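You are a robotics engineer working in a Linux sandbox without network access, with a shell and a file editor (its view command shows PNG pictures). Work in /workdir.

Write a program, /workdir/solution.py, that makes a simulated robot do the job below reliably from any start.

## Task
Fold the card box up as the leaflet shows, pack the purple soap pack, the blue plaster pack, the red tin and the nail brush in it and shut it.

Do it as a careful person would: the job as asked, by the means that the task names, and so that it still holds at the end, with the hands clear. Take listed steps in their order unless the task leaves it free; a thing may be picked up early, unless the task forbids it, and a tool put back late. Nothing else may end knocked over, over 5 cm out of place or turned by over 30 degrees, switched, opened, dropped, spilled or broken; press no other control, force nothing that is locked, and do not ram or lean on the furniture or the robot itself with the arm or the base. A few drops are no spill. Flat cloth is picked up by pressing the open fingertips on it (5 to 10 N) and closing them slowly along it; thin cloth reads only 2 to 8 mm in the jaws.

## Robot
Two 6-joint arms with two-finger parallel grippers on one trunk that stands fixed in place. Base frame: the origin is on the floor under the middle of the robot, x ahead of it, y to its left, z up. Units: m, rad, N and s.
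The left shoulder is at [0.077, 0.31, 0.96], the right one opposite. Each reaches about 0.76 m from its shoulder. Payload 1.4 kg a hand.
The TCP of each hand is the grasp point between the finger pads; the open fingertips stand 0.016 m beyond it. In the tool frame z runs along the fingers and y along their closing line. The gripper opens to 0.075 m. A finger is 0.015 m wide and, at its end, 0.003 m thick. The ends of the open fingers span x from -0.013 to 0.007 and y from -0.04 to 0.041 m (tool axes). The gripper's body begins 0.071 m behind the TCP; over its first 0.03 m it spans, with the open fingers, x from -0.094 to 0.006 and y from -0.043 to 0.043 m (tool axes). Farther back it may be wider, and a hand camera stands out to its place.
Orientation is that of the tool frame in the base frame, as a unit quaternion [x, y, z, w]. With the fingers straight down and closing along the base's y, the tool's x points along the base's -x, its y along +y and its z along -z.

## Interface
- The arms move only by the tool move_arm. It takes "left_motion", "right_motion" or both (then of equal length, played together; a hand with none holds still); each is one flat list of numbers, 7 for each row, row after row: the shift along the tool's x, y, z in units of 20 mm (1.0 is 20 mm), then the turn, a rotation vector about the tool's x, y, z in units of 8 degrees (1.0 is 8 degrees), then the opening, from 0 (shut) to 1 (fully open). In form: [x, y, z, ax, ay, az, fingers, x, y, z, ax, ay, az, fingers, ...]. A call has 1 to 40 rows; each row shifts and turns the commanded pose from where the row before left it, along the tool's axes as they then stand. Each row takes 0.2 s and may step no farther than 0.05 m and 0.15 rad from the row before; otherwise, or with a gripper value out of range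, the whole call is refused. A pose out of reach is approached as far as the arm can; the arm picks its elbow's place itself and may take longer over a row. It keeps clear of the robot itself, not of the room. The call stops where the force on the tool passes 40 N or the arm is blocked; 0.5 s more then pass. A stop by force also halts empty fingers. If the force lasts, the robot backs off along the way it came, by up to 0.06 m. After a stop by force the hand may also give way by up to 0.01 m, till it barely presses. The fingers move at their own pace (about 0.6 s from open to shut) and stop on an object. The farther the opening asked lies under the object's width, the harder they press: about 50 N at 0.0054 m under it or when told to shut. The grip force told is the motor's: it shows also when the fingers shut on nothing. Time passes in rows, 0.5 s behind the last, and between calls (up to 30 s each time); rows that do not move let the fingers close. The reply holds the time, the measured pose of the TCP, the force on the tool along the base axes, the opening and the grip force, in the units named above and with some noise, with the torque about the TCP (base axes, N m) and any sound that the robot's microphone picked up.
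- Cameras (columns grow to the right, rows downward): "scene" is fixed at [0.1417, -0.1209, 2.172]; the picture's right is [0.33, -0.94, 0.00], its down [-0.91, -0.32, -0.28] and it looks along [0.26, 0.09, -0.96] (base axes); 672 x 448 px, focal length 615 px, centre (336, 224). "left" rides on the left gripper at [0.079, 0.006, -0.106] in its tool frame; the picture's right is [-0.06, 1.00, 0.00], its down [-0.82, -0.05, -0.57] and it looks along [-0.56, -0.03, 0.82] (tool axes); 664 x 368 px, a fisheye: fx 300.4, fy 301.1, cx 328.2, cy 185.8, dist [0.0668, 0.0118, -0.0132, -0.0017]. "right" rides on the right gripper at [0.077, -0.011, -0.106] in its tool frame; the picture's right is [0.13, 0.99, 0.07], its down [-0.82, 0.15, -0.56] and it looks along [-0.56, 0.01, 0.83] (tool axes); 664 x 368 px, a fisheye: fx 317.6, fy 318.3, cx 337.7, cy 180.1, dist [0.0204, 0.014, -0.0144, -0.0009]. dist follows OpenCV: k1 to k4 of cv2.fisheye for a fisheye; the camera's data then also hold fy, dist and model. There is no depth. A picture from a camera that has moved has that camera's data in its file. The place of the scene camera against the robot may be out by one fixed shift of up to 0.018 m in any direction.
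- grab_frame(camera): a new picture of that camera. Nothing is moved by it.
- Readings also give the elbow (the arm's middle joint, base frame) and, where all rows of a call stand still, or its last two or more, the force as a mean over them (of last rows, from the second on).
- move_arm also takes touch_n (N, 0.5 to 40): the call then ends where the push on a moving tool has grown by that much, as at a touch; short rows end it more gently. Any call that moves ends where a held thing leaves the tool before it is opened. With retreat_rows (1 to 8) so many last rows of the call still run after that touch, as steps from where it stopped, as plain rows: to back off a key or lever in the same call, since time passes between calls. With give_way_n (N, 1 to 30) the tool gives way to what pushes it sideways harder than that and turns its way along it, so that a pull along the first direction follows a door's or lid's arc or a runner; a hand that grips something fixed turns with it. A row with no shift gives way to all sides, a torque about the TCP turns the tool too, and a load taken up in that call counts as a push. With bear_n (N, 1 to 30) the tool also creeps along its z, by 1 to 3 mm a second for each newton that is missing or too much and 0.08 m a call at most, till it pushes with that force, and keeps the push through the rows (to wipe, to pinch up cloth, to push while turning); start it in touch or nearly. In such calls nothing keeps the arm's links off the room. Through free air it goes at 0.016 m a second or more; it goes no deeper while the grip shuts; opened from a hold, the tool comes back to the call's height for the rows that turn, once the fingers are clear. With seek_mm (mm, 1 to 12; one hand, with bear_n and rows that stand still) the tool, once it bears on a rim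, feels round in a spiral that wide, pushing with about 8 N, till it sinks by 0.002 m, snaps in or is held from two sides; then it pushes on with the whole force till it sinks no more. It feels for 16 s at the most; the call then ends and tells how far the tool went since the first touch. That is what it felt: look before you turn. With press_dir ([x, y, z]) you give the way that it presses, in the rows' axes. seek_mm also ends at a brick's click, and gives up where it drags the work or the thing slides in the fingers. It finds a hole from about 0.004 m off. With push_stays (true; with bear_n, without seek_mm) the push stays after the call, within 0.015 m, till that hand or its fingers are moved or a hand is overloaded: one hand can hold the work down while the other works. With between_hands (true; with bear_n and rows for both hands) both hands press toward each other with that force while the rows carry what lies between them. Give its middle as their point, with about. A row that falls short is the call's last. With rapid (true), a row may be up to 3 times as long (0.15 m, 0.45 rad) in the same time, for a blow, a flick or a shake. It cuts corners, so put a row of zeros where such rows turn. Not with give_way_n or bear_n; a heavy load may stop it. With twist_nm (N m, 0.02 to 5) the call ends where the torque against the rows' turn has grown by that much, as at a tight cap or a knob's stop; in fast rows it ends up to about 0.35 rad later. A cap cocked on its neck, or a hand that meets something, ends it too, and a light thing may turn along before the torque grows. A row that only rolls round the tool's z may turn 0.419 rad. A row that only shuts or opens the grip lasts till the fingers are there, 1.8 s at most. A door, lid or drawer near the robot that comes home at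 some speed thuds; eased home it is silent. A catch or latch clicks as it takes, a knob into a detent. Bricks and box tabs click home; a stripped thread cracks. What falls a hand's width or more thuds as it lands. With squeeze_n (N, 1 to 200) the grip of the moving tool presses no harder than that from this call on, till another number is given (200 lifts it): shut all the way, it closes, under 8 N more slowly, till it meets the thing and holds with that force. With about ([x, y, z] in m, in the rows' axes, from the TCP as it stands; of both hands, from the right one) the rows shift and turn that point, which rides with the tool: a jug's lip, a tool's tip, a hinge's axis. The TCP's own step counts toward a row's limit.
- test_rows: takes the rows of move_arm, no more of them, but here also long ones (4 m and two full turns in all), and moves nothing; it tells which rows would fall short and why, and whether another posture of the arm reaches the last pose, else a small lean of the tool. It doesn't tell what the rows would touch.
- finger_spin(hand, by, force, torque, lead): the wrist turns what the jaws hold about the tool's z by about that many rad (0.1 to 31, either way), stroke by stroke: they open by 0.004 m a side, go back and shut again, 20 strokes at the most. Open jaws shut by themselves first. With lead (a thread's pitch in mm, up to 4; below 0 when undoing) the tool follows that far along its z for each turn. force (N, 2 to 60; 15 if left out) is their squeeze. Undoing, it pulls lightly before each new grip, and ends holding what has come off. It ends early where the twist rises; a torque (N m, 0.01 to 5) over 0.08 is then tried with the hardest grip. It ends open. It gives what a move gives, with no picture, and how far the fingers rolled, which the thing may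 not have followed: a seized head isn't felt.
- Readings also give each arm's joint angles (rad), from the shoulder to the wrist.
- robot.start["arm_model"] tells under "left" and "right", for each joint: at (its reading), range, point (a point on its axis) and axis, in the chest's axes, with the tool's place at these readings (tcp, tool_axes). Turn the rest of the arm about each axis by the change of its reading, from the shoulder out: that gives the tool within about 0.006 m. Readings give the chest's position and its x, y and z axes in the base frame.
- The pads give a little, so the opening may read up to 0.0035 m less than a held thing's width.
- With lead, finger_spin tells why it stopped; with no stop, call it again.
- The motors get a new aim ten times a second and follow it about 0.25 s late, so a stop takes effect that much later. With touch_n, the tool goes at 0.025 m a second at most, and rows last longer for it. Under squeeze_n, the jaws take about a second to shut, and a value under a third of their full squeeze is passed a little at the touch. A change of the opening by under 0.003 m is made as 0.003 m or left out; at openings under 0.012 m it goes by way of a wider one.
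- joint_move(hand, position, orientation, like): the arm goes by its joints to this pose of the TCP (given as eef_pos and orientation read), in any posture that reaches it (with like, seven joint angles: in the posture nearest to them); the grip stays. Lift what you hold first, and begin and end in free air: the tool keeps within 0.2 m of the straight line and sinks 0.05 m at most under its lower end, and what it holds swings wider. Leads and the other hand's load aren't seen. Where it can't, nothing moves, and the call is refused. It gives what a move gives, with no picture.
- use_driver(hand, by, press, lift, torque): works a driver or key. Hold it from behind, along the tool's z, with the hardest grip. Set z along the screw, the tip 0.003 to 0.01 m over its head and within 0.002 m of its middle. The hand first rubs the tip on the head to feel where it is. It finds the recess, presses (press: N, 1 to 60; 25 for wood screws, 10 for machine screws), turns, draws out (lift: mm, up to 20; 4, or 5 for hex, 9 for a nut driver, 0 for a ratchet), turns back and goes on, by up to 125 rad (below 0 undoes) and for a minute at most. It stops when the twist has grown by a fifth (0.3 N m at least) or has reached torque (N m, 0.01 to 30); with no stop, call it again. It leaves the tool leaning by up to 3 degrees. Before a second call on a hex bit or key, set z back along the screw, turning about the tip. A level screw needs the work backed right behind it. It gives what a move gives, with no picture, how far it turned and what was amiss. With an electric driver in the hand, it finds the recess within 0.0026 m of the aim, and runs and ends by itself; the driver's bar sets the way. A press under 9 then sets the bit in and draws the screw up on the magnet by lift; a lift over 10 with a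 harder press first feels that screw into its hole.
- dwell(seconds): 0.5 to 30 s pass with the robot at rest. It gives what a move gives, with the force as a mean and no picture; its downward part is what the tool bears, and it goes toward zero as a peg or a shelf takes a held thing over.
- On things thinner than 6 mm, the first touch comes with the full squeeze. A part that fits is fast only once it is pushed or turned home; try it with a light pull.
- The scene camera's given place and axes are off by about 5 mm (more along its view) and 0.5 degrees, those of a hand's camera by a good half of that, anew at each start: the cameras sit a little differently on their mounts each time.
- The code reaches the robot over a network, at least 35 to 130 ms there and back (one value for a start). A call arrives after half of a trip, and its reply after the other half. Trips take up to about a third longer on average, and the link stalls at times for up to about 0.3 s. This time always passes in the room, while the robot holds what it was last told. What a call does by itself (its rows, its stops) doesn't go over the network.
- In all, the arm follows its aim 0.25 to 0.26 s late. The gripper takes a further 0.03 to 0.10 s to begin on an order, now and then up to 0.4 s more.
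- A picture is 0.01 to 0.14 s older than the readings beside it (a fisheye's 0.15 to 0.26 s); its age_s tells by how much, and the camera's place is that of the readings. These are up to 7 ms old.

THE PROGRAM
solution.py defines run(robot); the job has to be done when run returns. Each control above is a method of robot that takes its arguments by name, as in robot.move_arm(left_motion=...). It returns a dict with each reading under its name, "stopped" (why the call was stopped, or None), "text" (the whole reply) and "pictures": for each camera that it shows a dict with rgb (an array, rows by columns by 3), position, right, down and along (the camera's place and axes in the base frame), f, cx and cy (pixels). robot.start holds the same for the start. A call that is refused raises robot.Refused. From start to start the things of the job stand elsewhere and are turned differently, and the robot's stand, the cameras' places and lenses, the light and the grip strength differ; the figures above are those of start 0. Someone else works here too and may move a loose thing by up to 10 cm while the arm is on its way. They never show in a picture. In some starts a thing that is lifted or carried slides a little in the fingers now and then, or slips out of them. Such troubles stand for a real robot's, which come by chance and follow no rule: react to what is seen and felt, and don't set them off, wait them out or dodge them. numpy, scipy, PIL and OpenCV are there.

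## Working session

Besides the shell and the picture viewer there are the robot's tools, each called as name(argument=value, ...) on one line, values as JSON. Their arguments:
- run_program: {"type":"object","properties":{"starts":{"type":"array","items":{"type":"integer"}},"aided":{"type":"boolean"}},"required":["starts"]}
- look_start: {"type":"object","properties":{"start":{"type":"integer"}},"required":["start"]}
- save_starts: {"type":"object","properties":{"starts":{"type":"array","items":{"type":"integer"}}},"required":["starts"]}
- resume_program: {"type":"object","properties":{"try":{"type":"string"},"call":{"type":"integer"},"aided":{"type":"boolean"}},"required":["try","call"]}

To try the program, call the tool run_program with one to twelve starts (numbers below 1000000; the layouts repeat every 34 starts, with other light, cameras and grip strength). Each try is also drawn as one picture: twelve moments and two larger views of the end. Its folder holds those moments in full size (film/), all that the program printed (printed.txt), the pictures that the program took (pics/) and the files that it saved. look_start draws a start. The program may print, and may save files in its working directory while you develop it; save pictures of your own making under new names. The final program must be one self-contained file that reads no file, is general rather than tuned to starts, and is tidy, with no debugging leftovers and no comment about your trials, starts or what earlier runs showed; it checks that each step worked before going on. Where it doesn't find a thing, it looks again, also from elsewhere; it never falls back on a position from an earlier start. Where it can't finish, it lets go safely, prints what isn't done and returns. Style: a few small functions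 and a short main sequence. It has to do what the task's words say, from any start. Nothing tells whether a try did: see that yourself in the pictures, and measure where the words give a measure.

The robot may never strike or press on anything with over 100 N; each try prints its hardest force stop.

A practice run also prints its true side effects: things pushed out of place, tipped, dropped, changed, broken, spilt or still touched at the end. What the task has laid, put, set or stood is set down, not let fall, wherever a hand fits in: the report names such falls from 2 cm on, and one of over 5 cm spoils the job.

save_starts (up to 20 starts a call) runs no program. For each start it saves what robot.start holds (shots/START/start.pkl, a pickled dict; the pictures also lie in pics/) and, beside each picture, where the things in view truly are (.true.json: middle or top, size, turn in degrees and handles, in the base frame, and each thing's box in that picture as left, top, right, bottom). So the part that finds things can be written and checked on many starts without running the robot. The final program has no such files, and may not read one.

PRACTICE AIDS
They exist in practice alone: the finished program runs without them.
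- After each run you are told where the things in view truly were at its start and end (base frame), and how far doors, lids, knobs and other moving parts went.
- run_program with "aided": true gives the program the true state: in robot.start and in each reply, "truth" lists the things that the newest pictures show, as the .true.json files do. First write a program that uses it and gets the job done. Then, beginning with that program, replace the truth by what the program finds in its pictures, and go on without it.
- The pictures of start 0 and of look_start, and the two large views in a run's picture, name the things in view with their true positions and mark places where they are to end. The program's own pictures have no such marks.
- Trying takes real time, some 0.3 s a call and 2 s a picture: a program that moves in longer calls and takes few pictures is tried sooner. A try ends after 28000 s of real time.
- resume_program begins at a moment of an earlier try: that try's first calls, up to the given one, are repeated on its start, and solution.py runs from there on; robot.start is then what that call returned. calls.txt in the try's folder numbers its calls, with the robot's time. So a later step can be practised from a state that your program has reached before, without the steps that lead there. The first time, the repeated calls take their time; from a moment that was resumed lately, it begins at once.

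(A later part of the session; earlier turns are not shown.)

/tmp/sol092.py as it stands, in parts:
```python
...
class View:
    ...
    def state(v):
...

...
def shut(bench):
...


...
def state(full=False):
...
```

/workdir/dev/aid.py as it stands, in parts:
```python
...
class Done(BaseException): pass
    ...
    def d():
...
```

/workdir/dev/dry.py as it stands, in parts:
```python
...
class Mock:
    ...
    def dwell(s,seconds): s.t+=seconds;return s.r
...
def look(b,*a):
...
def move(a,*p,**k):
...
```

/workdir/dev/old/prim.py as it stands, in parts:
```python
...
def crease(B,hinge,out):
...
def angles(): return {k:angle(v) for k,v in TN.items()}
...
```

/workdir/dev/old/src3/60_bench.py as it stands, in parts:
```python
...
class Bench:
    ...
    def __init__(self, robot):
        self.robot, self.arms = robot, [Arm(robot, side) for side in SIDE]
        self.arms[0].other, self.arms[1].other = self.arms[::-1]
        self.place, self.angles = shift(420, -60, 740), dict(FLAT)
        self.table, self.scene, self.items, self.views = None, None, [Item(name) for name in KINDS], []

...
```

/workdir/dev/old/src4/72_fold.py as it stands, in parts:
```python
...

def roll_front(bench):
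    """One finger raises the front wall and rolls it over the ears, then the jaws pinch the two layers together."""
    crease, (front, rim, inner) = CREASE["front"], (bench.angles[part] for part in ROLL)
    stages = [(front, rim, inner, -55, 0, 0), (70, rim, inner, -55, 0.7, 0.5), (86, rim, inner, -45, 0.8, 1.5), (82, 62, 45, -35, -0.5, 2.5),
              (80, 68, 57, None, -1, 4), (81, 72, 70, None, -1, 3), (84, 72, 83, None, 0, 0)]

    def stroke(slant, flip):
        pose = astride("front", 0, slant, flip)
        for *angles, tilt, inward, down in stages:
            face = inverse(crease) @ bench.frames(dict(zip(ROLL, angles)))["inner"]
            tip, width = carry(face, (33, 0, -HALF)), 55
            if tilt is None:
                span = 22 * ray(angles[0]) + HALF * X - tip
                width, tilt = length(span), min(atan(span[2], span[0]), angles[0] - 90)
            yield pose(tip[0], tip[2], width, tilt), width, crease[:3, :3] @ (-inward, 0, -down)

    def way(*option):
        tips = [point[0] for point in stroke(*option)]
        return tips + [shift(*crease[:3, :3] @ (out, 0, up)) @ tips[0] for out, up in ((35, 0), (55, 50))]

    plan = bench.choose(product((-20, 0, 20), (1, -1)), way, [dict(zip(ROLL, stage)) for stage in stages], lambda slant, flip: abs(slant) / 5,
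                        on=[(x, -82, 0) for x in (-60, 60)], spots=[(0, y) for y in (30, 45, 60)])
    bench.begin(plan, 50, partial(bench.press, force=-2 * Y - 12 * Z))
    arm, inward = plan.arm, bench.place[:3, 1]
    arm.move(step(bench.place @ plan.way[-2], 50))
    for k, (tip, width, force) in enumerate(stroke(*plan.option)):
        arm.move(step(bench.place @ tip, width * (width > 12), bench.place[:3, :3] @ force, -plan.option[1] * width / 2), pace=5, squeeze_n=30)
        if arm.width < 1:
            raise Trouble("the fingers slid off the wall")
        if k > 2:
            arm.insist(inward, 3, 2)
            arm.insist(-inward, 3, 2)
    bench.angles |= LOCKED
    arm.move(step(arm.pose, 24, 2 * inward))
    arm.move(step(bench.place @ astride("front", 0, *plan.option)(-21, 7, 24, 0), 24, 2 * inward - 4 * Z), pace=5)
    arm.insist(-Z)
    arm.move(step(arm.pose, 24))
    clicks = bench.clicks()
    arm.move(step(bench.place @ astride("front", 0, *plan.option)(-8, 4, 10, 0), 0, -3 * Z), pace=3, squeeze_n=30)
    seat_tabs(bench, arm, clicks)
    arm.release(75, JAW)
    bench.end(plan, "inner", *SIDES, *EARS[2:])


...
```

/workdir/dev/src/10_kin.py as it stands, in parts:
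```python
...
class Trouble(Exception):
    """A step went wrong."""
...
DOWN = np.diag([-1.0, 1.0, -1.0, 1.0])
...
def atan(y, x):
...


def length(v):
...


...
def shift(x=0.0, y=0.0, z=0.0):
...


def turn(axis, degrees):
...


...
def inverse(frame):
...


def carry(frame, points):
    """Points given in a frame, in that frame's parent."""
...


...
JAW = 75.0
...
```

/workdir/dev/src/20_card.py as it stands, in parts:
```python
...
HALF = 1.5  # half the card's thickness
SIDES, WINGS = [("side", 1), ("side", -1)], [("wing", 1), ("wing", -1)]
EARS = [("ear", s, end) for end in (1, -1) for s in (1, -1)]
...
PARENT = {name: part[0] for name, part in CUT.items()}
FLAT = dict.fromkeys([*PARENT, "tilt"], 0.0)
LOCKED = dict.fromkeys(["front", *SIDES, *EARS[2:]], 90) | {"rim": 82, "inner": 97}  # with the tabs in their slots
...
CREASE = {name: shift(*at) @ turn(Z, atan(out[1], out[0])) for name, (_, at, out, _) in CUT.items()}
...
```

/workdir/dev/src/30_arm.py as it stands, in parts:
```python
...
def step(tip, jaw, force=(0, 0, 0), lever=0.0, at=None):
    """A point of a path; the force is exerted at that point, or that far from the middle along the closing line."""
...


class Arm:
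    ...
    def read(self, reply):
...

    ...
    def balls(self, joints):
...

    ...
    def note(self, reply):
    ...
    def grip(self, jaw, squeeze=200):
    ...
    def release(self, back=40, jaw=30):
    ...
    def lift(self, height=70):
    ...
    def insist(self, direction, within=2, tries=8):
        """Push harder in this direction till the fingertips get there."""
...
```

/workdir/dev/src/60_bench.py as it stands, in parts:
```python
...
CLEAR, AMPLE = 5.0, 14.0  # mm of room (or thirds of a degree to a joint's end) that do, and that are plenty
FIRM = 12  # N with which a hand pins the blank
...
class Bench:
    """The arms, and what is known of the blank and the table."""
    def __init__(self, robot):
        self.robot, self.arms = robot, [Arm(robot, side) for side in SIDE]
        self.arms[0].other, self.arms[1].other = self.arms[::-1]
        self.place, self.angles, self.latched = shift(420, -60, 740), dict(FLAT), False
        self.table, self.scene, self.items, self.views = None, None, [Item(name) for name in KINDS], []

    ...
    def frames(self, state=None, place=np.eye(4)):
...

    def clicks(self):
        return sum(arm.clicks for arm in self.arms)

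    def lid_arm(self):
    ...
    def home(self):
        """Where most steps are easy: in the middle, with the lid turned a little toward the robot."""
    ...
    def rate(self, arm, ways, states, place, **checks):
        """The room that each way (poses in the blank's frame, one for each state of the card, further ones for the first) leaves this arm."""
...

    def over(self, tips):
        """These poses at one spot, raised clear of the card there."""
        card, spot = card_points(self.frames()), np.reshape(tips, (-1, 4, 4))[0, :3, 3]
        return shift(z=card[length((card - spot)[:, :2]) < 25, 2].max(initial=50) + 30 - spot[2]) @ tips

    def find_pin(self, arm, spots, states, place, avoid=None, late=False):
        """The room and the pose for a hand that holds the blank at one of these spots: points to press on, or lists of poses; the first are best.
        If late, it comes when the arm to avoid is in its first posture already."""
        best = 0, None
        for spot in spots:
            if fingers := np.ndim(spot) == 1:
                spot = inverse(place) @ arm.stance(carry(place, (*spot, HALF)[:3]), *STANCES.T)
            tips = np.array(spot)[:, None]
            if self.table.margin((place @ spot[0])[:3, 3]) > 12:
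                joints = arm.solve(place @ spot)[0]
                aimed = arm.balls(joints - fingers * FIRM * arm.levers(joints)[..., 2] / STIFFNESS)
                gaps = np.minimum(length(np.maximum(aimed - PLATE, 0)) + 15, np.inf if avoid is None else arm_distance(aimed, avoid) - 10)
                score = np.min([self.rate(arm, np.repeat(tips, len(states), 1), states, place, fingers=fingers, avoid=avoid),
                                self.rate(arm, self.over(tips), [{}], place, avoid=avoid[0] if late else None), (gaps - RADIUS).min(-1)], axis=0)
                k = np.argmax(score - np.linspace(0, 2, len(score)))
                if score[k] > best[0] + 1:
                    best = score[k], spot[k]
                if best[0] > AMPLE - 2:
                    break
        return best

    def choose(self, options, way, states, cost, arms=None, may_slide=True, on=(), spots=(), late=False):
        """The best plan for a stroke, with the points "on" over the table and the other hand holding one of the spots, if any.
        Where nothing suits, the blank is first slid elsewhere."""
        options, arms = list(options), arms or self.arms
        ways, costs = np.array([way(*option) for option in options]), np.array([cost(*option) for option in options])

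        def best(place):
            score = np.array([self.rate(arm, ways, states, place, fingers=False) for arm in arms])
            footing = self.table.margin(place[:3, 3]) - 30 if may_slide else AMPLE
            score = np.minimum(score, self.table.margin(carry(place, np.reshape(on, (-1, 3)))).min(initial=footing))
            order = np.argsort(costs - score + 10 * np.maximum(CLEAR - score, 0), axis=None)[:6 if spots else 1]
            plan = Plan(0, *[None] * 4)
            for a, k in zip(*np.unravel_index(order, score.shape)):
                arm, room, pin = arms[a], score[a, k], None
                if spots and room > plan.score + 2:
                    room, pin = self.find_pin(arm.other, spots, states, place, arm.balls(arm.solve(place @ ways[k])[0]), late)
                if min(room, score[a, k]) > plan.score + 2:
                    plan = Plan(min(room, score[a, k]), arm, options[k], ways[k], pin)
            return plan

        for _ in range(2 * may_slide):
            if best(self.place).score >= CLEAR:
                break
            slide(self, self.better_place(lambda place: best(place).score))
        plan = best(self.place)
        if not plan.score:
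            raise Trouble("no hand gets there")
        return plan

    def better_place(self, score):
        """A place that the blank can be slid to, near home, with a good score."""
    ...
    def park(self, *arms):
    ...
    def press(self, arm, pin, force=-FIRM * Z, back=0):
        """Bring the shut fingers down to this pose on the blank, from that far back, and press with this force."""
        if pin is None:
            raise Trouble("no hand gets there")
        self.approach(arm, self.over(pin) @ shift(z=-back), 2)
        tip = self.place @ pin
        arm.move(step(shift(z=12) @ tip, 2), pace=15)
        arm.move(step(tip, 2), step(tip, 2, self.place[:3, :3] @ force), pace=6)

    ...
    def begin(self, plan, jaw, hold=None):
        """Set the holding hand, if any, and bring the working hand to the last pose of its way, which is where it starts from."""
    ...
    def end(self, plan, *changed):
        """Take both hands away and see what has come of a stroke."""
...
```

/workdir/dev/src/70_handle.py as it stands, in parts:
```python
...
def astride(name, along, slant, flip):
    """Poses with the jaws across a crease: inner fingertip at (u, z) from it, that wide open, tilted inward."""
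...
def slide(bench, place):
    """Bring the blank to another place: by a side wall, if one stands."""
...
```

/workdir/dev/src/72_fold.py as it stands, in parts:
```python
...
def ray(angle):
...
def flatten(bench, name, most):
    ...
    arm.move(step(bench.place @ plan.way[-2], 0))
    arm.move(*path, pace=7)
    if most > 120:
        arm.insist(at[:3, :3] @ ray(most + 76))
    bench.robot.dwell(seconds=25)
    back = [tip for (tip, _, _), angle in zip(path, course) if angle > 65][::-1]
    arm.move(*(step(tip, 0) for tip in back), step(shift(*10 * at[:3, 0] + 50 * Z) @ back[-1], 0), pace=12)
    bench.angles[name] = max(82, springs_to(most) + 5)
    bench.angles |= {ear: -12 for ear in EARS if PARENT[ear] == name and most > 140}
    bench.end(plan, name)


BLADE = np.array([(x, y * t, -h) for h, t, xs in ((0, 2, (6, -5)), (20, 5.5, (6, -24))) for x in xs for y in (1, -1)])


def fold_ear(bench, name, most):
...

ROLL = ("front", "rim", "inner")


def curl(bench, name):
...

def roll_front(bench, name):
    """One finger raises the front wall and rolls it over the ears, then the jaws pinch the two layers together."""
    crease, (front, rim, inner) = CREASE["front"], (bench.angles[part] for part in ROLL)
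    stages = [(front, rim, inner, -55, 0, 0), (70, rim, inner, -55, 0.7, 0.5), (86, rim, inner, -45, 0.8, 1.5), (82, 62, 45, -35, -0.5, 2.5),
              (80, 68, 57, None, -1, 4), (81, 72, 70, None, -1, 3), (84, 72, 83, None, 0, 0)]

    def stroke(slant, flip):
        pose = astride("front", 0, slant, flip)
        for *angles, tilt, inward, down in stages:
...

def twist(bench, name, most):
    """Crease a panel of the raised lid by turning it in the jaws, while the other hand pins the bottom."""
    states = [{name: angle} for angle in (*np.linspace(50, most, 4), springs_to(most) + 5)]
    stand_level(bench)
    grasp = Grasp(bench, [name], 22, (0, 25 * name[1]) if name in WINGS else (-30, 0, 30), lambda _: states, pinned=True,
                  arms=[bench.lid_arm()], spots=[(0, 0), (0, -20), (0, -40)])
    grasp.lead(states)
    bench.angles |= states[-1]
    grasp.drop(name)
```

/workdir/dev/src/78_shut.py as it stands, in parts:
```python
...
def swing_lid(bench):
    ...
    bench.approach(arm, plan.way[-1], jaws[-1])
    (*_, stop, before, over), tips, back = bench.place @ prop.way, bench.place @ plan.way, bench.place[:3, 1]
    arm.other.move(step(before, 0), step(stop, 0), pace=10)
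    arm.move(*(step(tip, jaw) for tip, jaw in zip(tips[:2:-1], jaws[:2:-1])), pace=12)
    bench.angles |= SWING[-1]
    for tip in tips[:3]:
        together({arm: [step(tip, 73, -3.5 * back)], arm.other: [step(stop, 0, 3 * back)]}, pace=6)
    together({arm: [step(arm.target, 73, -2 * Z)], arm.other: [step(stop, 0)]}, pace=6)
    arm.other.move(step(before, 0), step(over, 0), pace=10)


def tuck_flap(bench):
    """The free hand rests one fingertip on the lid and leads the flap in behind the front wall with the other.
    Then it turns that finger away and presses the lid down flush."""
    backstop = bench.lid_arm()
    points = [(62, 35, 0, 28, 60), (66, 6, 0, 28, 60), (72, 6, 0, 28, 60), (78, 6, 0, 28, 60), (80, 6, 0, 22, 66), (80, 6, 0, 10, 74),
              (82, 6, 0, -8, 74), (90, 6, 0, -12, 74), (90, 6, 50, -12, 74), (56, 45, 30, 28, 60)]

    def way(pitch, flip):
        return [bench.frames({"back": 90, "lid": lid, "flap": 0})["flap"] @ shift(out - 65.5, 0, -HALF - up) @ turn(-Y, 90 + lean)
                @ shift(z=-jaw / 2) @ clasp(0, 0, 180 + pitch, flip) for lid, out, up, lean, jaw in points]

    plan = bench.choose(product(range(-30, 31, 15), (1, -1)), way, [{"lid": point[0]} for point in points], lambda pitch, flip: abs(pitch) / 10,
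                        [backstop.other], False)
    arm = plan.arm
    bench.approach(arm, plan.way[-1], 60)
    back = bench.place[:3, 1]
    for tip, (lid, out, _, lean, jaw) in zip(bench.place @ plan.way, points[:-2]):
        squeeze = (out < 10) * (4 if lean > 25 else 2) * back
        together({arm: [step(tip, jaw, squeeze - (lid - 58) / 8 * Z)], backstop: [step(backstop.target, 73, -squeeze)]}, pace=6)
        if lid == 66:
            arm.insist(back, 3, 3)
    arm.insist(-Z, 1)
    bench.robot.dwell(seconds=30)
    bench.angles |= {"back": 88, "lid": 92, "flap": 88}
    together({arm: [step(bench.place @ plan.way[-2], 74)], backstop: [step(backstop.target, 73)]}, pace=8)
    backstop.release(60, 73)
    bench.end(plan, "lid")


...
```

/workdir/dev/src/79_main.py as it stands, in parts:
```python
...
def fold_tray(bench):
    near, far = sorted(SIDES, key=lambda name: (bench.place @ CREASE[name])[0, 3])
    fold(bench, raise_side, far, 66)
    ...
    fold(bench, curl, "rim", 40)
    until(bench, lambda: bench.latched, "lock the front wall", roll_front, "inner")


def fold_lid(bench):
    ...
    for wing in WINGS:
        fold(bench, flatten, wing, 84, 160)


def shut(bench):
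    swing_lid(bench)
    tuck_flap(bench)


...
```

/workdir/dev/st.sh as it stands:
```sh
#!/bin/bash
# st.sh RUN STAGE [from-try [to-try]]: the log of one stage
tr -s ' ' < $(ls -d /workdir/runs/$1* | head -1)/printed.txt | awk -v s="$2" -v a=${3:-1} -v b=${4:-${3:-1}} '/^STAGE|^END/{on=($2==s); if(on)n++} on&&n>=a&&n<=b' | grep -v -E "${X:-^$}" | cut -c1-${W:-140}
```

```bash
cd /workdir/dev; X='insist' W=150 ./st.sh 095_start160 14 1 1;  X='insist' W=150 ./st.sh 095_start112 14 1 1; X='insist' W=150 ./st.sh 095_start116 14 1 1 | tail -18
```

```text
STAGE 14 roll_front in t1306 #599 box=432,-13/5 fr=34 ri=54 in=2 s+=81 e++=90 e+-=84 s-=86 w-=45 e-+=89 e--=89
 chose roll_front r 20 -1 sc14 pin 0,30,2 0s
 look #604 moved 0,0/0 z737.7 err 1,-3/0.3 1s
 press #605 |l -1,34,12 e-1,4,-1 F1,-2,-1 w2.1
 press #606 box=433,-13/5 |l 2,33,6 e2,3,4 F1,-5,-16 w1.8
 look #611 moved -2,-2/-0 z739.5 err -1,-4/0.3 1s
 roll_front #612 |r -4,-174,42 e-4,2,-3 F0,-1,1 w49.7
 roll_front #613 box=433,-14/5 fr=36 |r -4,-139,40 e-4,2,-5 F0,-1,0 w55.6
 roll_front #614 fr=71 ri=60 e+-=85 |r -5,-92,50 e-5,0,-8 F0,0,1 w55.6
 roll_front #615 fr=81 ri=67 in=3 e+-=91 |r -3,-75,50 e-3,-1,-6 F0,1,-2 w55.6
 roll_front #616 fr=86 ri=81 in=8 s+=86 e+-=102 s-=87 e--=95 |r -3,-69,37 e-3,4,2 F1,1,-7 w56.0
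 roll_front #618 fr=80 ri=87 in=23 s+=91 e+-=94 s-=90 e--=89 |r -3,-69,35 e-3,2,3 F2,2,-11 w39.5
 roll_front #619 fr=85 ri=75 in=59 s+=90 e+-=89 |r -3,-69,30 e-3,4,3 F1,-1,-6 w30.1
 >> #620 stopped in row 1 (right hand): the held thing left the tool; the commanded pose is now the measured one
 >> #623 stopped in row 3 (right hand): the held thing left the tool; the commanded pose is now the measured one
 roll_front #624 fr=88 ri=92 in=58 s+=89 e+-=90 s-=89 e--=90 |l 4,34,4 e2,1,4 F1,-4,-16 w1.8
 roll_front #625 |r -2,-70,27 e-2,3,3 F1,0,-4 w22.0
 roll_front #625 |r -2,-70,27 e-2,3,3 F1,0,-4 w22.0
 roll_front #627 in=54 |r -4,-68,27 e-2,4,1 F0,2,-2 w24.1
 roll_front #628 fr=90 ri=96 in=61 s+=90 e+-=91 s-=90 e--=92 |r 0,-67,13 e0,5,6 F1,2,-6 w24.1
 roll_front #637 |r 0,-66,10 e-1,0,0 F0,0,0 w24.8
 roll_front #638 fr=89 ri=85 in=79 s+=89 s-=89 |r 0,-70,10 e0,9,6 F1,-1,-6 w19.6
 lift #639 ri=84 in=82 |l 1,35,69 e-3,2,-5 F0,0,0 w2.1
 travel #640 ri=81 in=86 |l -88,-48,111 e5,0,11 F3,-6,-2 w2.1
 look #645 ri=80 in=88 moved 2,2/-0 z736.4 err 0,-1/0.1 in=97(88) 1s
 press #646 ri=78 in=90 |l -67,-87,67 e1,0,0 F0,0,0 w2.1
 press #647 in=92 |l -67,-87,57 e1,0,2 F0,0,-4 w1.8
 seat_tabs #648 ri=77 |l -66,-88,58 e2,-1,3 F0,0,-9 w1.0
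 >> #649 right hand out of reach, approached as far as the arm can: row 1 (row 1: the arm can't take that pose from this posture; short by 0.0 m and 0
 grip #650 ri=76 in=94 |r -1,-72,14 e0,0,0 F1,-1,-7 w15.7
 seat_tabs #651 |l -66,-89,58 e2,-2,4 F0,0,-13 w0.7
 grip #652 in=95 |r -1,-73,14 e0,-1,0 F1,0,-7 w15.4
 seat_tabs #653 ri=75 in=96 |l -66,-89,58 e2,-1,4 F0,0,-13 w0.7
 grip #654 ri=74 |r -1,-73,14 e0,-1,0 F1,0,-7 w14.7
 seat_tabs #655 in=97 |l -67,-89,58 e1,-2,4 F0,1,-17 w0.3
 grip #656 |r -1,-73,14 e0,-1,0 F1,0,-7 w14.7
 seat_tabs #657 in=98 |l -67,-89,58 e1,-2,4 F0,1,-17 w0.3
 grip #658 |r -1,-73,14 e0,-1,0 F1,0,-7 w14.3
 seat_tabs #659 ri=73 in=99 |l -69,-87,54 e-1,0,0 F0,0,-21 w0.3
 grip #660 |r -1,-73,14 e0,-1,0 F1,0,-7 w14.3
 seat_tabs #661 |l -69,-87,54 e-1,0,0 F0,0,-21 w0.3
 grip #662 box=433,-15/6 ri=74 in=98 ba=-1 |r -1,-74,14 e0,-1,0 F1,0,-7 w16.4
 seat_tabs #663 box=431,-11/5 fr=90 ri=77 in=102 ba=0 |l -95,-48,105 e-1,1,-2 F0,1,0 w2.1
 release #665 |r -1,-72,15 e0,1,1 F1,0,-8 w16.1
 release #666 box=431,-9/5 |r -29,-82,84 e-3,-6,0 F-6,-1,2 w74.5
 look #672 moved -2,4/-0 z738.3 in~100 s+~89 s-~90 e+-~84 e--~84 err 0,-3/0.2 e+-=84(90) e--=84(90) 2s
STAGE 14 roll_front in t1219 #503 box=413,-54/-7 fr=32 ri=58 in=1 s+=81 e++=92 e+-=83 s-=88 w-=36 e-+=91 e--=84
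 chose roll_front r 20 -1 sc14 pin 0,30,2 0s
 look #508 moved 2,0/0 z746.0 err 0,-2/0.1 ri=63(58) 1s
 press #509 |l -3,32,9 e-3,2,-5 F0,0,0 w1.6
 press #510 box=413,-56/-7 |l 0,29,8 e0,-1,6 F1,-3,-13 w1.3
 look #515 moved -1,-4/0 z747.2 err -2,-4/0.1 1s
 roll_front #516 box=414,-56/-7 |r -4,-176,41 e-4,-1,-2 F1,1,-1 w49.9
 roll_front #517 |r -3,-142,40 e-3,-1,-3 F0,1,-1 w55.9
 roll_front #518 box=414,-57/-7 fr=66 ri=69 in=2 e+-=84 s-=87 e--=87 |r -3,-92,50 e-3,-3,-5 F0,3,-2 w55.9
 roll_front #519 fr=72 ri=79 in=4 s+=80 e+-=87 e--=88 |r 0,-73,52 e0,-1,-2 F0,2,-3 w55.9
 roll_front #520 fr=75 ri=92 in=8 s+=88 e+-=97 s-=88 e--=89 |r 0,-68,40 e0,5,5 F1,0,-6 w56.2
 roll_front #523 fr=77 ri=67 in=52 s+=91 e+-=95 s-=90 |r 1,-69,36 e1,1,5 F2,4,-15 w39.0
 >> #524 stopped in row 4 (right hand): the held thing left the tool; the commanded pose is now the measured one
 roll_front #525 box=414,-58/-7 fr=87 ri=72 in=76 s+=90 e+-=89 |l 2,31,7 e1,-3,7 F0,-3,-15 w1.3
 roll_front #526 in=78 e--=90 |r 1,-73,25 e1,0,-2 F-1,-2,-1 w29.9
 roll_front #526 |r 1,-73,25 e1,0,-2 F-1,-2,-1 w29.9
 roll_front #527 box=414,-59/-7 fr=88 ri=75 in=83 e+-=90 |r 1,-73,24 e1,1,0 F0,0,1 w21.3
 roll_front #528 ri=76 in=77 |r 0,-70,25 e-1,3,1 F0,1,1 w23.9
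 roll_front #529 fr=89 ri=83 in=80 s+=89 |r 1,-70,4 e1,3,-3 F-1,1,-1 w23.9
 roll_front #530 |r 1,-70,4 e-1,0,-1 F0,0,0 w23.9
 roll_front #531 fr=90 ri=71 in=110 s+=88 |r 1,-76,4 e1,2,0 F0,0,-4 w8.6
lock the front wall: out of the left hand's reach
 withdraw #533 |l -1,31,74 e-2,0,-1 F0,0,1 w21.3
 withdraw #534 in=109 |l -8,68,158 e5,-3,15 F0,1,2 w74.9
 withdraw #535 ri=70 |r 1,-80,4 e0,-2,0 F0,0,0 w28.6
 withdraw #536 |r -22,-81,83 e0,-3,-2 F0,0,1 w74.9
 look #544 moved 0,1/-0 z748.0 fr~90 ri~87 in~100 s+~90 e++~89 e+-~87 s-~89 w-~34 e-+~90 e--~87 err -2,-1/-0.0 ri=87(70) in=100(109) 3s
 roll_front #445 |r -2,-72,29 e-2,2,5 F2,1,-5 w22.4
 roll_front #445 |r -2,-72,29 e-2,2,5 F2,1,-5 w22.4
 roll_front #446 in=58 |r -3,-70,30 e-1,2,1 F0,2,-1 w22.4
 roll_front #447 fr=89 ri=96 in=64 s+=90 s-=90 |r 1,-70,14 e1,3,7 F1,2,-8 w22.8
 roll_front #456 |r 0,-70,10 e-1,-1,0 F0,0,0 w23.6
 roll_front #457 fr=90 ri=70 in=105 s+=88 s-=88 |r 1,-75,10 e1,4,6 F1,0,-7 w12.2
 lift #458 ri=72 in=108 |l -3,30,66 e-2,2,-7 F0,0,0 w2.3
 travel #459 box=414,-34/6 ri=73 |l 72,-51,121 e1,-5,14 F1,1,0 w2.3
 look #464 moved 3,0/-0 z744.4 err 1,-1/0.1 ri=83(73) in=97(108) 1s
 press #465 in=107 |l 58,-86,60 e-2,3,-4 F0,-1,0 w2.3
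 press #466 box=414,-34/6t1 ri=74 ba=-1 |l 60,-87,56 e-1,1,4 F1,-1,-4 w1.9
 seat_tabs #467 in=106 |l 58,-88,56 e-2,0,4 F1,-1,-9 w1.5
 >> #468 heard: click, click
 grip #468 box=414,-34/6 ri=82 in=98 s+=89 s-=89 |r -6,-79,3 e-3,-1,-2 F0,0,-2 w12.9
 seat_tabs #469 box=414,-35/6 ba=0 |l 67,-47,109 e-3,-1,-6 F1,0,1 w2.3
 release #471 box=414,-34/6 |r -6,-79,3 e-3,0,-2 F0,0,-2 w12.9
 release #472 box=415,-25/6 |r -31,-81,72 e-2,-3,-3 F0,0,1 w74.9
 look #478 moved 1,8/0 z744.7 in~97 s+~90 s-~90 e+-~90 e--~90 err 0,-2/0.0 1s
```

```bash
cd /workdir/dev; cat > /tmp/g.py <<'E'
exec(open('/workdir/dev/off.py').read())
for run,a,b in (('095_start160',636,666),('095_start116',455,470)):
  L=pickle.load(open(f'/workdir/runs/{run}/log.pkl','rb'));S=pickle.loads(pickle.load(open(f'/workdir/runs/{run}/state.pkl','rb'))[0][599 if '160' in run else 478]);bb=Bench(type('R',(),dict(start=L[0]['r'])));A=bb.arms[1];vars(A).update(S['arms'][1])
  for k in range(a,b):
    r=L[k]['r']
    if L[k]['name']!='grab_frame':
        A.read(r);T=inverse(S['place'])@A.pose
        print(k,L[k]['name'][:5],r['time_s'],r['right_width'],r['right_grasp_force'],L[k]['kw'].get('squeeze_n'),(L[k]['kw'].get('right_motion') or [None])[-1],'y',np.degrees(T[:3,1]),r['right_moment'])
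E
./py /tmp/g.py
```

```text
636 move_ 1355.2 0.0248 7.4 None 0.32 y [-0.5 57.3  1.8] [0.03, 0.01, -0.05]
637 move_ 1356.3 0.0248 6.7 None 0.32 y [ 0.  57.3  2.1] [0.0, -0.1, 0.03]
638 move_ 1358.9 0.0196 27.8 30 0.0 y [ 0.2 57.2  2.4] [0.35, 0.14, -0.03]
639 move_ 1362.0 0.0189 29.6 None None y [ 0.3 57.2  2.4] [0.47, 0.08, -0.08]
640 move_ 1366.6 0.0178 29.7 None None y [ 0.3 57.2  2.3] [0.41, 0.11, -0.03]
641 joint 1367.4 0.0175 29.1 None None y [ 0.3 57.2  2.3] [0.42, 0.14, -0.04]
642 dwell 1368.5 0.0175 27.1 None None y [ 0.2 57.2  2.3] [0.4, 0.09, -0.05]
646 move_ 1371.4 0.0164 28.9 None None y [ 0.3 57.2  2.4] [0.37, 0.09, -0.1]
647 move_ 1372.9 0.0164 26.9 None None y [ 0.3 57.2  2.4] [0.35, 0.13, -0.08]
648 move_ 1374.1 0.0161 26.6 None None y [ 0.2 57.2  2.4] [0.29, 0.17, -0.06]
649 move_ 1376.2 0.0157 25.4 30 0.17333333333333334 y [ 0.1 57.2  2.6] [0.26, 0.03, 0.01]
650 move_ 1377.0 0.0157 24.5 30 0.17333333333333334 y [ 0.1 57.2  2.6] [0.21, 0.04, 0.03]
651 move_ 1378.0 0.0154 23.6 None None y [ 0.3 57.2  2.6] [0.19, 0.06, 0.13]
652 move_ 1379.1 0.0154 23.0 30 0.17333333333333334 y [ 0.3 57.2  2.6] [0.23, 0.02, 0.07]
653 move_ 1380.6 0.015 20.2 None None y [ 0.3 57.2  2.5] [0.18, 0.03, 0.04]
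654 move_ 1381.8 0.0147 29.4 30 0.0 y [ 0.3 57.2  2.5] [0.18, 0.03, 0.1]
655 move_ 1382.8 0.0147 28.2 None None y [ 0.3 57.2  2.5] [0.18, -0.01, 0.05]
656 move_ 1383.9 0.0147 15.0 30 0.17333333333333334 y [ 0.3 57.2  2.5] [0.15, 0.05, 0.08]
657 move_ 1384.9 0.0143 15.2 None None y [ 0.3 57.2  2.5] [0.14, 0.04, 0.02]
658 move_ 1386.2 0.0143 29.4 30 0.0 y [ 0.3 57.2  2.5] [0.17, 0.01, 0.1]
659 move_ 1387.4 0.014 28.3 None None y [ 0.3 57.2  2.5] [0.19, 0.03, 0.09]
660 move_ 1388.6 0.0143 7.1 30 0.17333333333333334 y [ 0.2 57.2  2.5] [0.03, 0.02, 0.01]
661 move_ 1389.6 0.0143 6.9 None None y [ 0.2 57.2  2.5] [0.08, 0.04, 0.03]
662 move_ 1391.2 0.0164 0.1 30 0.21333333333333335 y [ 0.2 57.2  2.5] [-0.01, -0.01, 0.03]
663 move_ 1394.8 0.0161 0.0 None None y [ 0.1 57.2  3. ] [0.01, 0.0, 0.0]
664 move_ 1402.2 0.0161 0.2 None None y [ 0.1 57.2  3. ] [0.04, 0.03, -0.01]
665 move_ 1403.0 0.0161 0.1 None 0.228 y [ 0.1 57.2  3. ] [0.04, 0.03, -0.01]
455 move_ 1099.7 0.0239 10.2 None 0.32 y [ 0.3 57.3  0.7] [0.18, 0.01, -0.09]
456 move_ 1100.9 0.0236 10.3 None 0.32 y [ 0.5 57.3  1. ] [0.26, 0.09, -0.01]
457 move_ 1103.5 0.0122 23.0 30 0.0 y [ 0.8 57.3  1. ] [0.26, 0.12, -0.18]
458 move_ 1106.6 0.0087 26.1 None None y [ 0.3 57.3  0.3] [-0.13, 0.04, -0.08]
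459 move_ 1112.1 0.0087 25.8 None None y [ 0.3 57.3  0.3] [-0.08, 0.08, -0.04]
460 joint 1112.9 0.0087 26.2 None None y [ 0.3 57.3  0.3] [-0.06, 0.11, -0.06]
461 dwell 1114.0 0.0087 26.6 None None y [ 0.3 57.3  0.3] [-0.1, 0.1, -0.04]
465 move_ 1116.8 0.0087 26.0 None None y [ 0.3 57.3  0.3] [-0.11, 0.08, -0.07]
466 move_ 1118.3 0.0087 25.7 None None y [ 0.4 57.3  0.2] [-0.01, 0.14, -0.13]
467 move_ 1119.4 0.0087 25.5 None None y [ 0.4 57.3  0.1] [0.04, 0.16, -0.09]
468 move_ 1120.8 0.0129 0.2 30 0.17333333333333334 y [ 0.3 57.3 -0.1] [0.01, 0.05, -0.03]
469 move_ 1123.8 0.0129 0.7 None None y [-0.6 57.3 -0.2] [0.0, 0.02, 0.02]
```

```bash
cd /workdir/dev; cp -r src old/src6; cat > /tmp/ed.py <<'E'
import sys,re,glob
sys.path.insert(0,'/workdir/dev'); from rep import rep
for f in glob.glob('/workdir/dev/src/*.py'):
    s=open(f).read();t=re.sub(r'(bench|self)\.robot\.dwell\(seconds=([\d.]+)\)',r'\1.wait(\2)',s)
    if t!=s: open(f,'w').write(t)
rep('60','''        self.place, self.angles, self.latched = shift(420, -60, 740), dict(FLAT), False
''','''        self.place, self.angles = shift(420, -60, 740), dict(FLAT)
''','''    def clicks(self):
        return sum(arm.clicks for arm in self.arms)
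''','''    def wait(self, seconds):
        self.arms[0].note(self.robot.dwell(seconds=seconds))

    @property
    def latched(self):
        return any(arm.clicks for arm in self.arms)
''','''    def over(self, tips):
        """These poses at one spot, raised clear of the card there."""
''','''    def over(self, tips, back=0):
        """These poses at one spot, raised clear of the card there and drawn back."""
''','''+ 30 - spot[2]) @ tips
''','''+ 30 - spot[2]) @ tips @ shift(z=-back)
''','avoid=None, late=False):','avoid=None, late=False, back=0):','self.rate(arm, self.over(tips), [{}]','self.rate(arm, self.over(tips, back), [{}]',
'on=(), spots=(), late=False):','on=(), spots=(), **pinning):','[0]), late)','[0]), **pinning)',
'self.over(pin) @ shift(z=-back), 2)','self.over(pin, back), 2)')
s=open('/workdir/dev/src/72_fold.py').read()
a=s.index('def roll_front');b=s.index('def twist')
s=s[:a]+'''def roll_front(bench):
    """One finger raises the front wall and rolls it over the ears, till the jaws are round both layers."""
    crease, (front, rim, inner) = CREASE["front"], (bench.angles[part] for part in ROLL)
    stages = [(front, rim, inner, -55, 0, 0), (70, rim, inner, -55, 0.7, 0.5), (86, rim, inner, -45, 0.8, 1.5), (82, 62, 45, -35, -0.5, 2.5),
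              (80, 68, 57, None, -1, 4), (81, 72, 70, None, -1, 3), (84, 72, 83, None, 0, 0)]

    def stroke(slant, flip):
        pose = astride("front", 0, slant, flip)
        for *angles, tilt, inward, down in stages:
            face = inverse(crease) @ bench.frames(dict(zip(ROLL, angles)))["inner"]
            tip, width = carry(face, (33, 0, -HALF)), 55
            if tilt is None:
                span = 22 * ray(angles[0]) + HALF * X - tip
                width, tilt = length(span), min(atan(span[2], span[0]), angles[0] - 90)
            yield pose(tip[0], tip[2], width, tilt), width, crease[:3, :3] @ (-inward, 0, -down)

    def way(*option):
        tips = [point[0] for point in stroke(*option)]
        foot = astride("front", 0, *option)(-21, 7, 24, 0)
        return tips + [foot] + [shift(*crease[:3, :3] @ (out, 0, up)) @ tips[0] for out, up in ((35, 0), (55, 50))]

    states = [dict(zip(ROLL, stage)) for stage in stages] + [LOCKED]
    plan = bench.choose(product((-20, 0, 20), (1, -1)), way, states, lambda slant, flip: abs(slant) / 5, on=TABS, spots=[(0, y) for y in (30, 45, 60)])
    bench.begin(plan, 50, partial(bench.press, force=-2 * Y - FIRM * Z))
    arm, inward = plan.arm, bench.place[:3, 1]
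    arm.move(step(bench.place @ plan.way[-2], 50))
    for k, (tip, width, force) in enumerate(stroke(*plan.option)):
        arm.move(step(bench.place @ tip, width * (width > 12), bench.place[:3, :3] @ force, -plan.option[1] * width / 2), pace=5, squeeze_n=30)
        if arm.width < 1:
            raise Trouble("the fingers slid off the wall")
        if k > 2:
            arm.insist(inward, 3, 2)
            arm.insist(-inward, 3, 2)
    arm.move(step(arm.pose, 24, 2 * inward))
    return plan


def rim_presses():
    """Poses with the flat of a finger on top of the rolled wall."""
    styles = sorted(product((-40, -20, 0, 20, 40), (45, 55, 65), (-30, 0, 30), (1, -1)), key=lambda s: abs(s[0]) / 2 + abs(s[1] - 57) + abs(s[2]) / 3)
    hands = np.array([turn(Z, 90 + toward) @ turn(Y, lean) @ turn(X, slant) @ shift(-4, 0, -12) @ turn(Z, 90 * flip) @ DOWN
                      for toward, lean, slant, flip in styles])
    return [shift(x, -76, 55) @ hands for x in (-50, 50, -62, 62, -74, 74)]


def straddle_front(bench):
    """Put the jaws round a front wall that stands rolled already."""

    def way(slant, flip):
        return [astride("front", 0, slant, flip)(-32, z, 44, 0) for z in (7, 90)]

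    plan = bench.choose(product((-20, 0, 20), (1, -1)), way, [{}], lambda slant, flip: abs(slant) / 5, on=TABS, spots=rim_presses(), late=True, back=50)
    bench.begin(plan._replace(pin=None), 44)
    plan.arm.move(step(bench.place @ plan.way[0], 44), pace=10)
    return plan


def lock_front(bench, name):
    """Pinch the foot of the rolled wall together and seat its tabs. Where they drag on the bottom, pinch again lower down."""
    plan = (straddle_front if sum(bench.angles[part] for part in ROLL) > 240 else roll_front)(bench)
    arm, pose, jaw = plan.arm, astride("front", 0, *plan.option), 24
    bench.angles |= LOCKED
    for _ in range(5):
        arm.move(step(arm.target, jaw, arm.load[:3]), step(bench.place @ pose(3 - jaw, 6, jaw, 0), jaw, 2 * bench.place[:3, 1] - 4 * Z), pace=5)
        arm.insist(-Z, tries=3)
        arm.move(step(arm.pose, jaw), step(bench.place @ pose(-8, 4, 10, 0), 0, -3 * Z), pace=3, squeeze_n=30)
        bench.wait(4)
        if arm.width < 11:
            break
        jaw = arm.width + 5
    seat_tabs(bench, arm)
    arm.release(75, JAW)
    bench.end(plan._replace(pin=None), name, *SIDES, *EARS[2:])


def seat_tabs(bench, holder):
    """The other hand presses on the rolled wall, while this one holds its foot, till the tabs click into the bottom."""
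    arm = holder.other
    if arm.load.any():
        arm.lift()
    pin = bench.find_pin(arm, rim_presses(), [{}], bench.place, holder.balls(holder.joints), back=50)[1]
    bench.press(arm, pin, -4 * Z, 50)
    for force, jaw in ((9, 13), (13, 13), (13, 0), (17, 13), (17, 0), (21, 13), (21, 16)):
        if not bench.latched and (arm.pose - arm.target)[2, 3] > -15:
            arm.move(step(arm.target, 2, -force * Z, at=carry(arm.target, -12 * Z)))
            holder.grip(jaw, 30)
    arm.move(step(arm.pose, 2), step(shift(z=10) @ arm.pose, 2), step(bench.place @ bench.over(pin, 50), 2), pace=10)
    bench.park(arm)


'''+s[b:]
open('/workdir/dev/src/72_fold.py','w').write(s)
rep('72','''ROLL = ("front", "rim", "inner")
''','''ROLL = ("front", "rim", "inner")
TABS = [(x, -82, 0) for x in (-60, 60)]
''','''    bench.angles |= {ear: -12 for ear in EARS if PARENT[ear] == name and most > 140}
    bench.end(plan, name)
''','''    bench.angles |= {ear: -12 for ear in EARS if PARENT[ear] == name and most > 140}
    if name in WINGS:  # these are hard to judge from afar
        bench.look(arm, name)
    nearby = bench.angles[name] if name in WINGS else np.inf
    bench.end(plan, name)
    bench.angles[name] = min(bench.angles[name], nearby)
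''')
rep('79','roll_front, "inner"','lock_front, "inner"','flatten, wing, 84, 160','flatten, wing, 86, 160','''def shut(bench):
''','''def shut(bench):
    if length((bench.place - bench.home())[:3, 3]) > 130:
        slide(bench, bench.better_place(lambda place: AMPLE))
''')
rep('78','''    arm.other.move(step(before, 0), step(over, 0), pace=10)
''','''    arm.other.move(step(before, 0), step(over, 0), pace=10)
    if length((arm.pose - arm.target)[:3, 3]) > 14:
        raise Trouble("the lid doesn't swing over")
''','''        if lid == 66:
''','''        if (arm.pose - arm.target)[2, 3] > 14:
            raise Trouble("the lid doesn't go down")
        if lid == 66:
''')
E
./py /tmp/ed.py; grep -n "latched\|clicks\|roll_front\|dwell" *.py src/* | cut -c1-170; cat dry.py | head -70
```

```text
dry.py:20:    def dwell(s,seconds): s.t+=seconds;return s.r
e1.py:24:            bench.robot.dwell(seconds=5);arm.move(at(t,0,P));o+=[say()]
f2.py:11:feas('roll',roll_front,E|{'front':45,'rim':60,'inner':30},**K)
src/30_arm.py:21:        self.robot, self.side, self.other, self.adrift, self.clicks = robot, side, None, True, 0
src/30_arm.py:95:        self.clicks += reply.get("heard", "").count("click")
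src/60_bench.py:45:        fixed, place = LOCKED if self.latched else {}, shift(z=HALF + (self.table.edge - self.place)[2, 3]) @ self.place
src/60_bench.py:52:        self.arms[0].note(self.robot.dwell(seconds=seconds))
src/60_bench.py:55:    def latched(self):
src/60_bench.py:56:        return any(arm.clicks for arm in self.arms)
src/65_survey.py:103:        items = [item for item in items if not (bench.latched and item.seek_in_box(views[0], bench.place))]
src/72_fold.py:200:def roll_front(bench):
src/72_fold.py:259:    plan = (straddle_front if sum(bench.angles[part] for part in ROLL) > 240 else roll_front)(bench)
src/72_fold.py:283:        if not bench.latched and (arm.pose - arm.target)[2, 3] > -15:
src/79_main.py:41:    until(bench, lambda: bench.latched, "lock the front wall", lock_front, "inner")
"""kinematic dry run of the whole job on layouts; look is a no-op"""
exec(open("/workdir/dev/off.py").read())
import traceback
class Mock:
    class Refused(Exception): pass
    def __init__(s,n):
        s.start=shot(n)[0];s.T={h:tip_of(s.start,h)@inverse(TIP) for h in SIDE};s.r=dict(s.start);s.r['text']='';s.sq=200;s.t=0;s.calls=0;s.w={h:.075 for h in SIDE}
    def move_arm(s,**kw):
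        s.r=dict(s.r);s.sq=kw.get('squeeze_n',s.sq);s.calls+=1
        for h in SIDE:
            rows=np.reshape(kw.get(h+'_motion',[]),(-1,7));s.t+=.2*len(rows)+.3
            for row in rows:
                s.T[h]=s.T[h]@nudge(row[:3]*20,row[3:6]*8);s.r[h+'_width']=row[6]*.075 if row[6] else .0025 if s.sq>20 else (.047 if s.w[h]>.074 else .033) if s.sq==8 else .042
                if row[6]: s.w[h]=row[6]*.075
            if kw and not len(rows): continue
            j=solve_joints(h,s.T[h]@TIP);g=SIDE[h];a=B.arms[h=='right']
            if kw and abs(j-a.goal).max()<25: j=a.goal-a.slack(a.goal)
            s.r[h+'_joint angles']=np.radians([-g*j[0],j[1],0,j[2]+90,j[3]+90,g*j[4]+90,g*j[5]]);s.r[h+'_eef_pos']=s.T[h][:3,3]/1e3;s.r[h+'_orientation']=Rotation.from_matrix(s.T[h][:3,:3]).as_quat()
        return s.r
    def dwell(s,seconds): s.t+=seconds;return s.r
    def joint_move(s,hand,position,orientation,**k): return s.r
OUT=[];VERB=os.environ.get('V')
def say(*a): OUT.append(' '.join(map(str,a)))
def short(n): return n if isinstance(n,str) else n.name[:4] if isinstance(n,Item) else n[0][0]+''.join('+-'[v<0] for v in n[1:])
def survey(b):
    global B;B=b;o=bench_of(N);b.place,b.table,b.items=o.place,o.table,o.items
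    for it in b.items:
        if it.place is None: it.place=shift(400,-520,b.place[2,3]-1.5);it.size=np.array(it.size)
        it.last=it.place
    for a in b.arms: a.move(*(step(tip,JAW) for tip in a.tip(np.linspace(a.goal,TUCKED,16))))
    b.park()
    if os.environ.get("Z"):
        for a in b.arms: a.zero[3]=5;a.base=shift(20)
def find_items(b,items):
    for it in items: it.last=it.place=shift(*LASTMOVE*(it.place is None))@it.last
LOOKS=0
def look(b,*a):
    global LOOKS;LOOKS+=1;b.views=[0]
Bench.look=look;trimmed=lambda v,p,a:p;Item.measure=lambda *a:True
def wrapf(name,f):
    g=globals()[name]
    def h(*a,**k): return f(g,*a,**k)
    globals()[name]=h
def _sl(g,b,p): say(f'[{CUR}>{p[0,3]:.0f},{p[1,3]:.0f}/{yaw(p):.0f}]');g(b,p)
def _as(g,b,it,p): g(b,it,p);it.last=it.place;say(f'({short(it)} {it.place[0,3]:.0f},{it.place[1,3]:.0f})' if VERB else f'({short(it)})')
def until(b,done,task,stroke,*args):
    global CUR;CUR=stroke.__name__[:5]+(' '+short(args[0]) if args else '')
    if not done() or stroke is flatten: clear_table(b,[b.place]);stroke(b,*args)
wrapf('slide',_sl);wrapf('set_aside',_as)
_tr=Bench.travel;_mv=Arm.move
def move(a,*p,**k):
    if k.get('pace')==45:
        r=B.room(a,a.solve(np.array([s[0] for s in p]))[0],B.place,avoid=a.other.balls(a.other.joints))
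        if r.min()<0: say(f'!room {CUR} {r[0]:.0f} {r.min():.0f} {r[-1]:.0f}')
    if sys._getframe(1).f_code.co_name=="rake": globals()["LASTMOVE"]=(p[2][0]-p[1][0])[:3,3];say("draw",LASTMOVE[:2].round())
    _mv(a,*p,**k)
Arm.move=move
if VERB:
    _ch=Bench.choose
    def ch(b,*a,**k): p=_ch(b,*a,**k);say('\n',CUR,p.arm.side[0],p.option,round(p.score),'' if p.pin is None else p.pin[:3,3]);return p
    Bench.choose=ch
Bench.withdraw=lambda b:say('FAIL',CUR,[f'{f.name}' for f in traceback.extract_tb(sys.exc_info()[2])][-4:],sys.exc_info()[1])
import io,contextlib
if __name__=='__main__':
  for N in map(int,sys.argv[1:]):
    OUT.clear();LOOKS=0;CUR='';t0=time.time();m=Mock(N)
    with contextlib.redirect_stdout(io.StringIO()):
        try: run(m)
        except Exception: say('CRASH',CUR,[(f.name,f.lineno) for f in traceback.extract_tb(sys.exc_info()[2])][-3:],repr(sys.exc_info()[1])[:100])
    print(N,f'{time.time()-t0:.0f}s',*([f'robot {m.t:.0f}s calls {m.calls} looks {LOOKS}'] if VERB else []),*OUT,flush=True)
```

```bash
cd /workdir/dev; X='insist|travel|release|lift|meet_edge|withdraw' W=150 ./st.sh 095_start160 2 1 4 | sed 's/ F[-0-9,]* w/ w/' | awk '/^ crack/{c++; if(c%4) next} {print}'
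```

```text
STAGE 2 raise_side s+ t191 #93 box=476,-70/-14
 ASIDE plas 724,226/164
 look #113 moved 0,2/0 z737.4 err 0,0/0.0 1s
 set_down #115 |l 158,358,33 e-2,2,-2 w74.9
 set_down #116 |l 155,357,2 e-5,1,-6 w74.9
 grip #117 plas=722,238,748/164 |l 155,357,1 e-5,2,-7 w45.1
 set_down #118 plas=515,471,769/-180t1 |l -102,529,24 e-3,-2,-1 w45.1
 set_down #119 plas=510,469,748/-180t1 |l -107,526,2 e-7,-5,-5 w45.1
 grip #120 plas=510,468,747/-180 |l -105,525,4 e-6,-6,-3 w53.9
 set_down #121 |l -98,533,72 e2,2,0 w54.2
 ASIDE nail 675,38/73
 look #127 moved -1,-2/-0 z737.3 err 0,-3/-0.0 1s
 set_down #129 |r 166,159,32 e0,-3,-8 w63.0
 set_down #130 |r 163,159,7 e-3,-3,-6 w63.0
 grip #131 nail=678,49,749/57 |r 164,160,6 e-2,-2,-7 w32.2
 set_down #132 nail=540,-454,791/8t1 |r 148,-358,49 e-2,2,-3 w32.2
 set_down #133 nail=537,-452,749/7 |r 144,-357,7 e-5,3,-5 w31.8
 grip #134 |r 144,-357,6 e-6,3,-6 w40.9
 set_down #135 |r 149,-359,75 e-1,1,-3 w40.9
 SLIDE 475,-74/-15 > 400,-90/2
 chose shove l 0 -15 1 -8 sc14 0s
 chose shove r 0 0 -1 -8 sc14 0s
 look #140 moved 0,2/0 z737.9 err 0,0/0.1 1s
 look #145 moved 1,-1/-0 z738.2 err 1,-1/0.1 1s
 shove #157 box=403,-85/4 |l -162,256,4 e-5,4,0 w50.4 |r -20,-186,3 e1,5,1 F-1,0,-1 w49.7
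 shove #158 box=402,-85/4 |l 1,310,76 e1,1,3 w50.0
 shove #159 |r -3,-171,69 e-3,3,-3 w49.7
 look #165 moved 2,3/1 z738.5 err 1,-2/0.1 1s
 SLIDE 402,-87/3 > 400,-90/2
 chose shove l 0 0 1 -8 sc14 0s
 chose shove r 0 0 -1 -8 sc14 0s
 look #170 moved 0,0/0 z738.6 err 0,-2/0.2 1s
 look #175 moved 1,0/-0 z738.3 err 2,-2/0.2 1s
 shove #187 box=403,-87/4 |l 5,301,3 e2,4,0 w50.4 |r -2,-163,2 e4,1,0 F-1,1,2 w50.0
 shove #188 |l -2,311,71 e-2,3,-1 w50.0
 shove #189 |r -2,-170,66 e-2,2,-4 w49.7
 look #195 moved 3,0/1 z738.4 err 0,-2/-0.2 1s
fold ('side', 1): no hand gets there
 look #199 moved 0,0/-0 z738.4 err 0,-2/-0.2 1s
STAGE 2 raise_side s+ t373 #199 box=403,-87/4
 SLIDE 403,-89/3 > 400,-90/2
 chose shove l 0 0 1 -8 sc14 0s
 chose shove r 0 0 -1 -8 sc14 0s
 look #204 moved 0,-1/0 z738.6 err 0,-2/0.2 1s
 look #209 moved 1,0/-0 z738.3 err 1,-2/-0.1 1s
 shove #223 box=404,-87/4 |l -1,300,2 e0,7,0 w50.4 |r -3,-164,3 e4,4,1 F-1,0,1 w49.7
 shove #224 box=404,-86/4 |l -1,309,70 e-1,3,-1 w50.0
 shove #225 |r -3,-174,67 e-3,1,-4 w49.7
 look #231 moved 3,1/1 z738.4 err 0,-2/0.0 1s
 SLIDE 403,-89/3 > 400,-90/2
 chose shove l 0 0 1 -8 sc14 0s
 chose shove r 0 0 -1 -8 sc14 0s
 look #236 moved 0,0/-0 z738.4 err 0,-2/0.2 1s
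 look #241 moved 1,0/-0 z738.4 err 1,-2/0.2 1s
 shove #254 box=404,-90/4 |l 0,301,2 e0,0,0 w50.0 |r -2,-163,2 e5,-3,0 F-1,2,-1 w50.0
 shove #255 |l 0,312,70 e0,2,-1 w50.0
 shove #256 |r -2,-170,66 e-2,1,-4 w49.7
 look #262 moved 4,-2/1 z738.4 err 0,-2/-0.0 1s
fold ('side', 1): no hand gets there
 look #266 moved 0,0/-0 z738.3 err 0,-2/-0.0 1s
STAGE 2 raise_side s+ t470 #266 box=404,-90/4
 SLIDE 404,-92/3 > 400,-90/2
 chose shove l 0 0 1 -8 sc14 0s
 chose shove r 0 0 -1 -8 sc14 0s
 look #271 moved -1,0/0 z738.5 err -1,-2/0.2 1s
 look #276 moved 2,0/-0 z738.4 err 1,-2/0.1 1s
 shove #287 box=404,-90/3 |l 2,305,3 e2,1,0 w50.0 |r -3,-160,3 e5,-3,1 F-2,3,-1 w50.0
 shove #288 |l -1,311,70 e-1,1,-1 w50.0
 shove #289 |r -4,-170,66 e-4,1,-5 w49.7
 look #295 moved 4,-3/0 z738.4 err 0,-2/0.3 1s
 SLIDE 404,-92/2 > 400,-90/2
 chose shove l 0 0 1 -8 sc14 0s
 chose shove r 0 0 -1 -8 sc14 0s
 look #300 moved 0,-1/0 z738.5 err 0,-2/0.4 1s
 look #305 moved 1,1/-0 z738.0 err 1,-2/0.2 1s
 shove #317 box=404,-92/3 |l -1,304,3 e3,-2,0 w50.0 |r -3,-160,2 e3,-5,0 F-1,3,-1 w50.0
 shove #318 box=403,-90/3 |l -1,312,71 e-1,1,-1 w50.0
 shove #319 |r -3,-170,64 e-3,1,-6 w49.7
 look #325 moved 3,-2/0 z738.5 err 0,-2/0.2 1s
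 chose crack r -40 1 55 sc6 89s
 look #330 moved 2,0/-0 z738.2 err 2,-2/0.1 1s
 grip #336 |r 123,-40,-2 e0,0,-3 w49.0
 crack #339 s+=23 |r 119,-40,7 e-2,0,-4 w48.3
 crack #343 s+=57 |r 107,-40,20 e-4,0,-3 w46.9
 look #353 moved -3,-1/-0 z739.2 s+~28 err 1,-4/-0.3 1s
 chose __init__ r s+ 0 10 1 sc14 0s
 look #358 moved 2,1/-0 z738.3 err 1,-3/0.2 1s
 take #359 |r 121,0,2 e-3,0,-3 w68.9
 grip #360 box=407,-87/3 s+=82 |r 109,3,24 e-15,3,19 w2.1
 lead #361 box=388,-83/2 s+=138 e++=-2 e+-=-2 |r 66,6,17 e-7,6,-2 w2.1
 lead #363 box=400,-86/2t2 ba=2 s+=86 e++=-1 e+-=-1 |r 99,4,29 e0,4,-2 w2.1
 look #371 moved -3,3/-0 z738.7 s+~83 err 0,-3/0.2 1s
```

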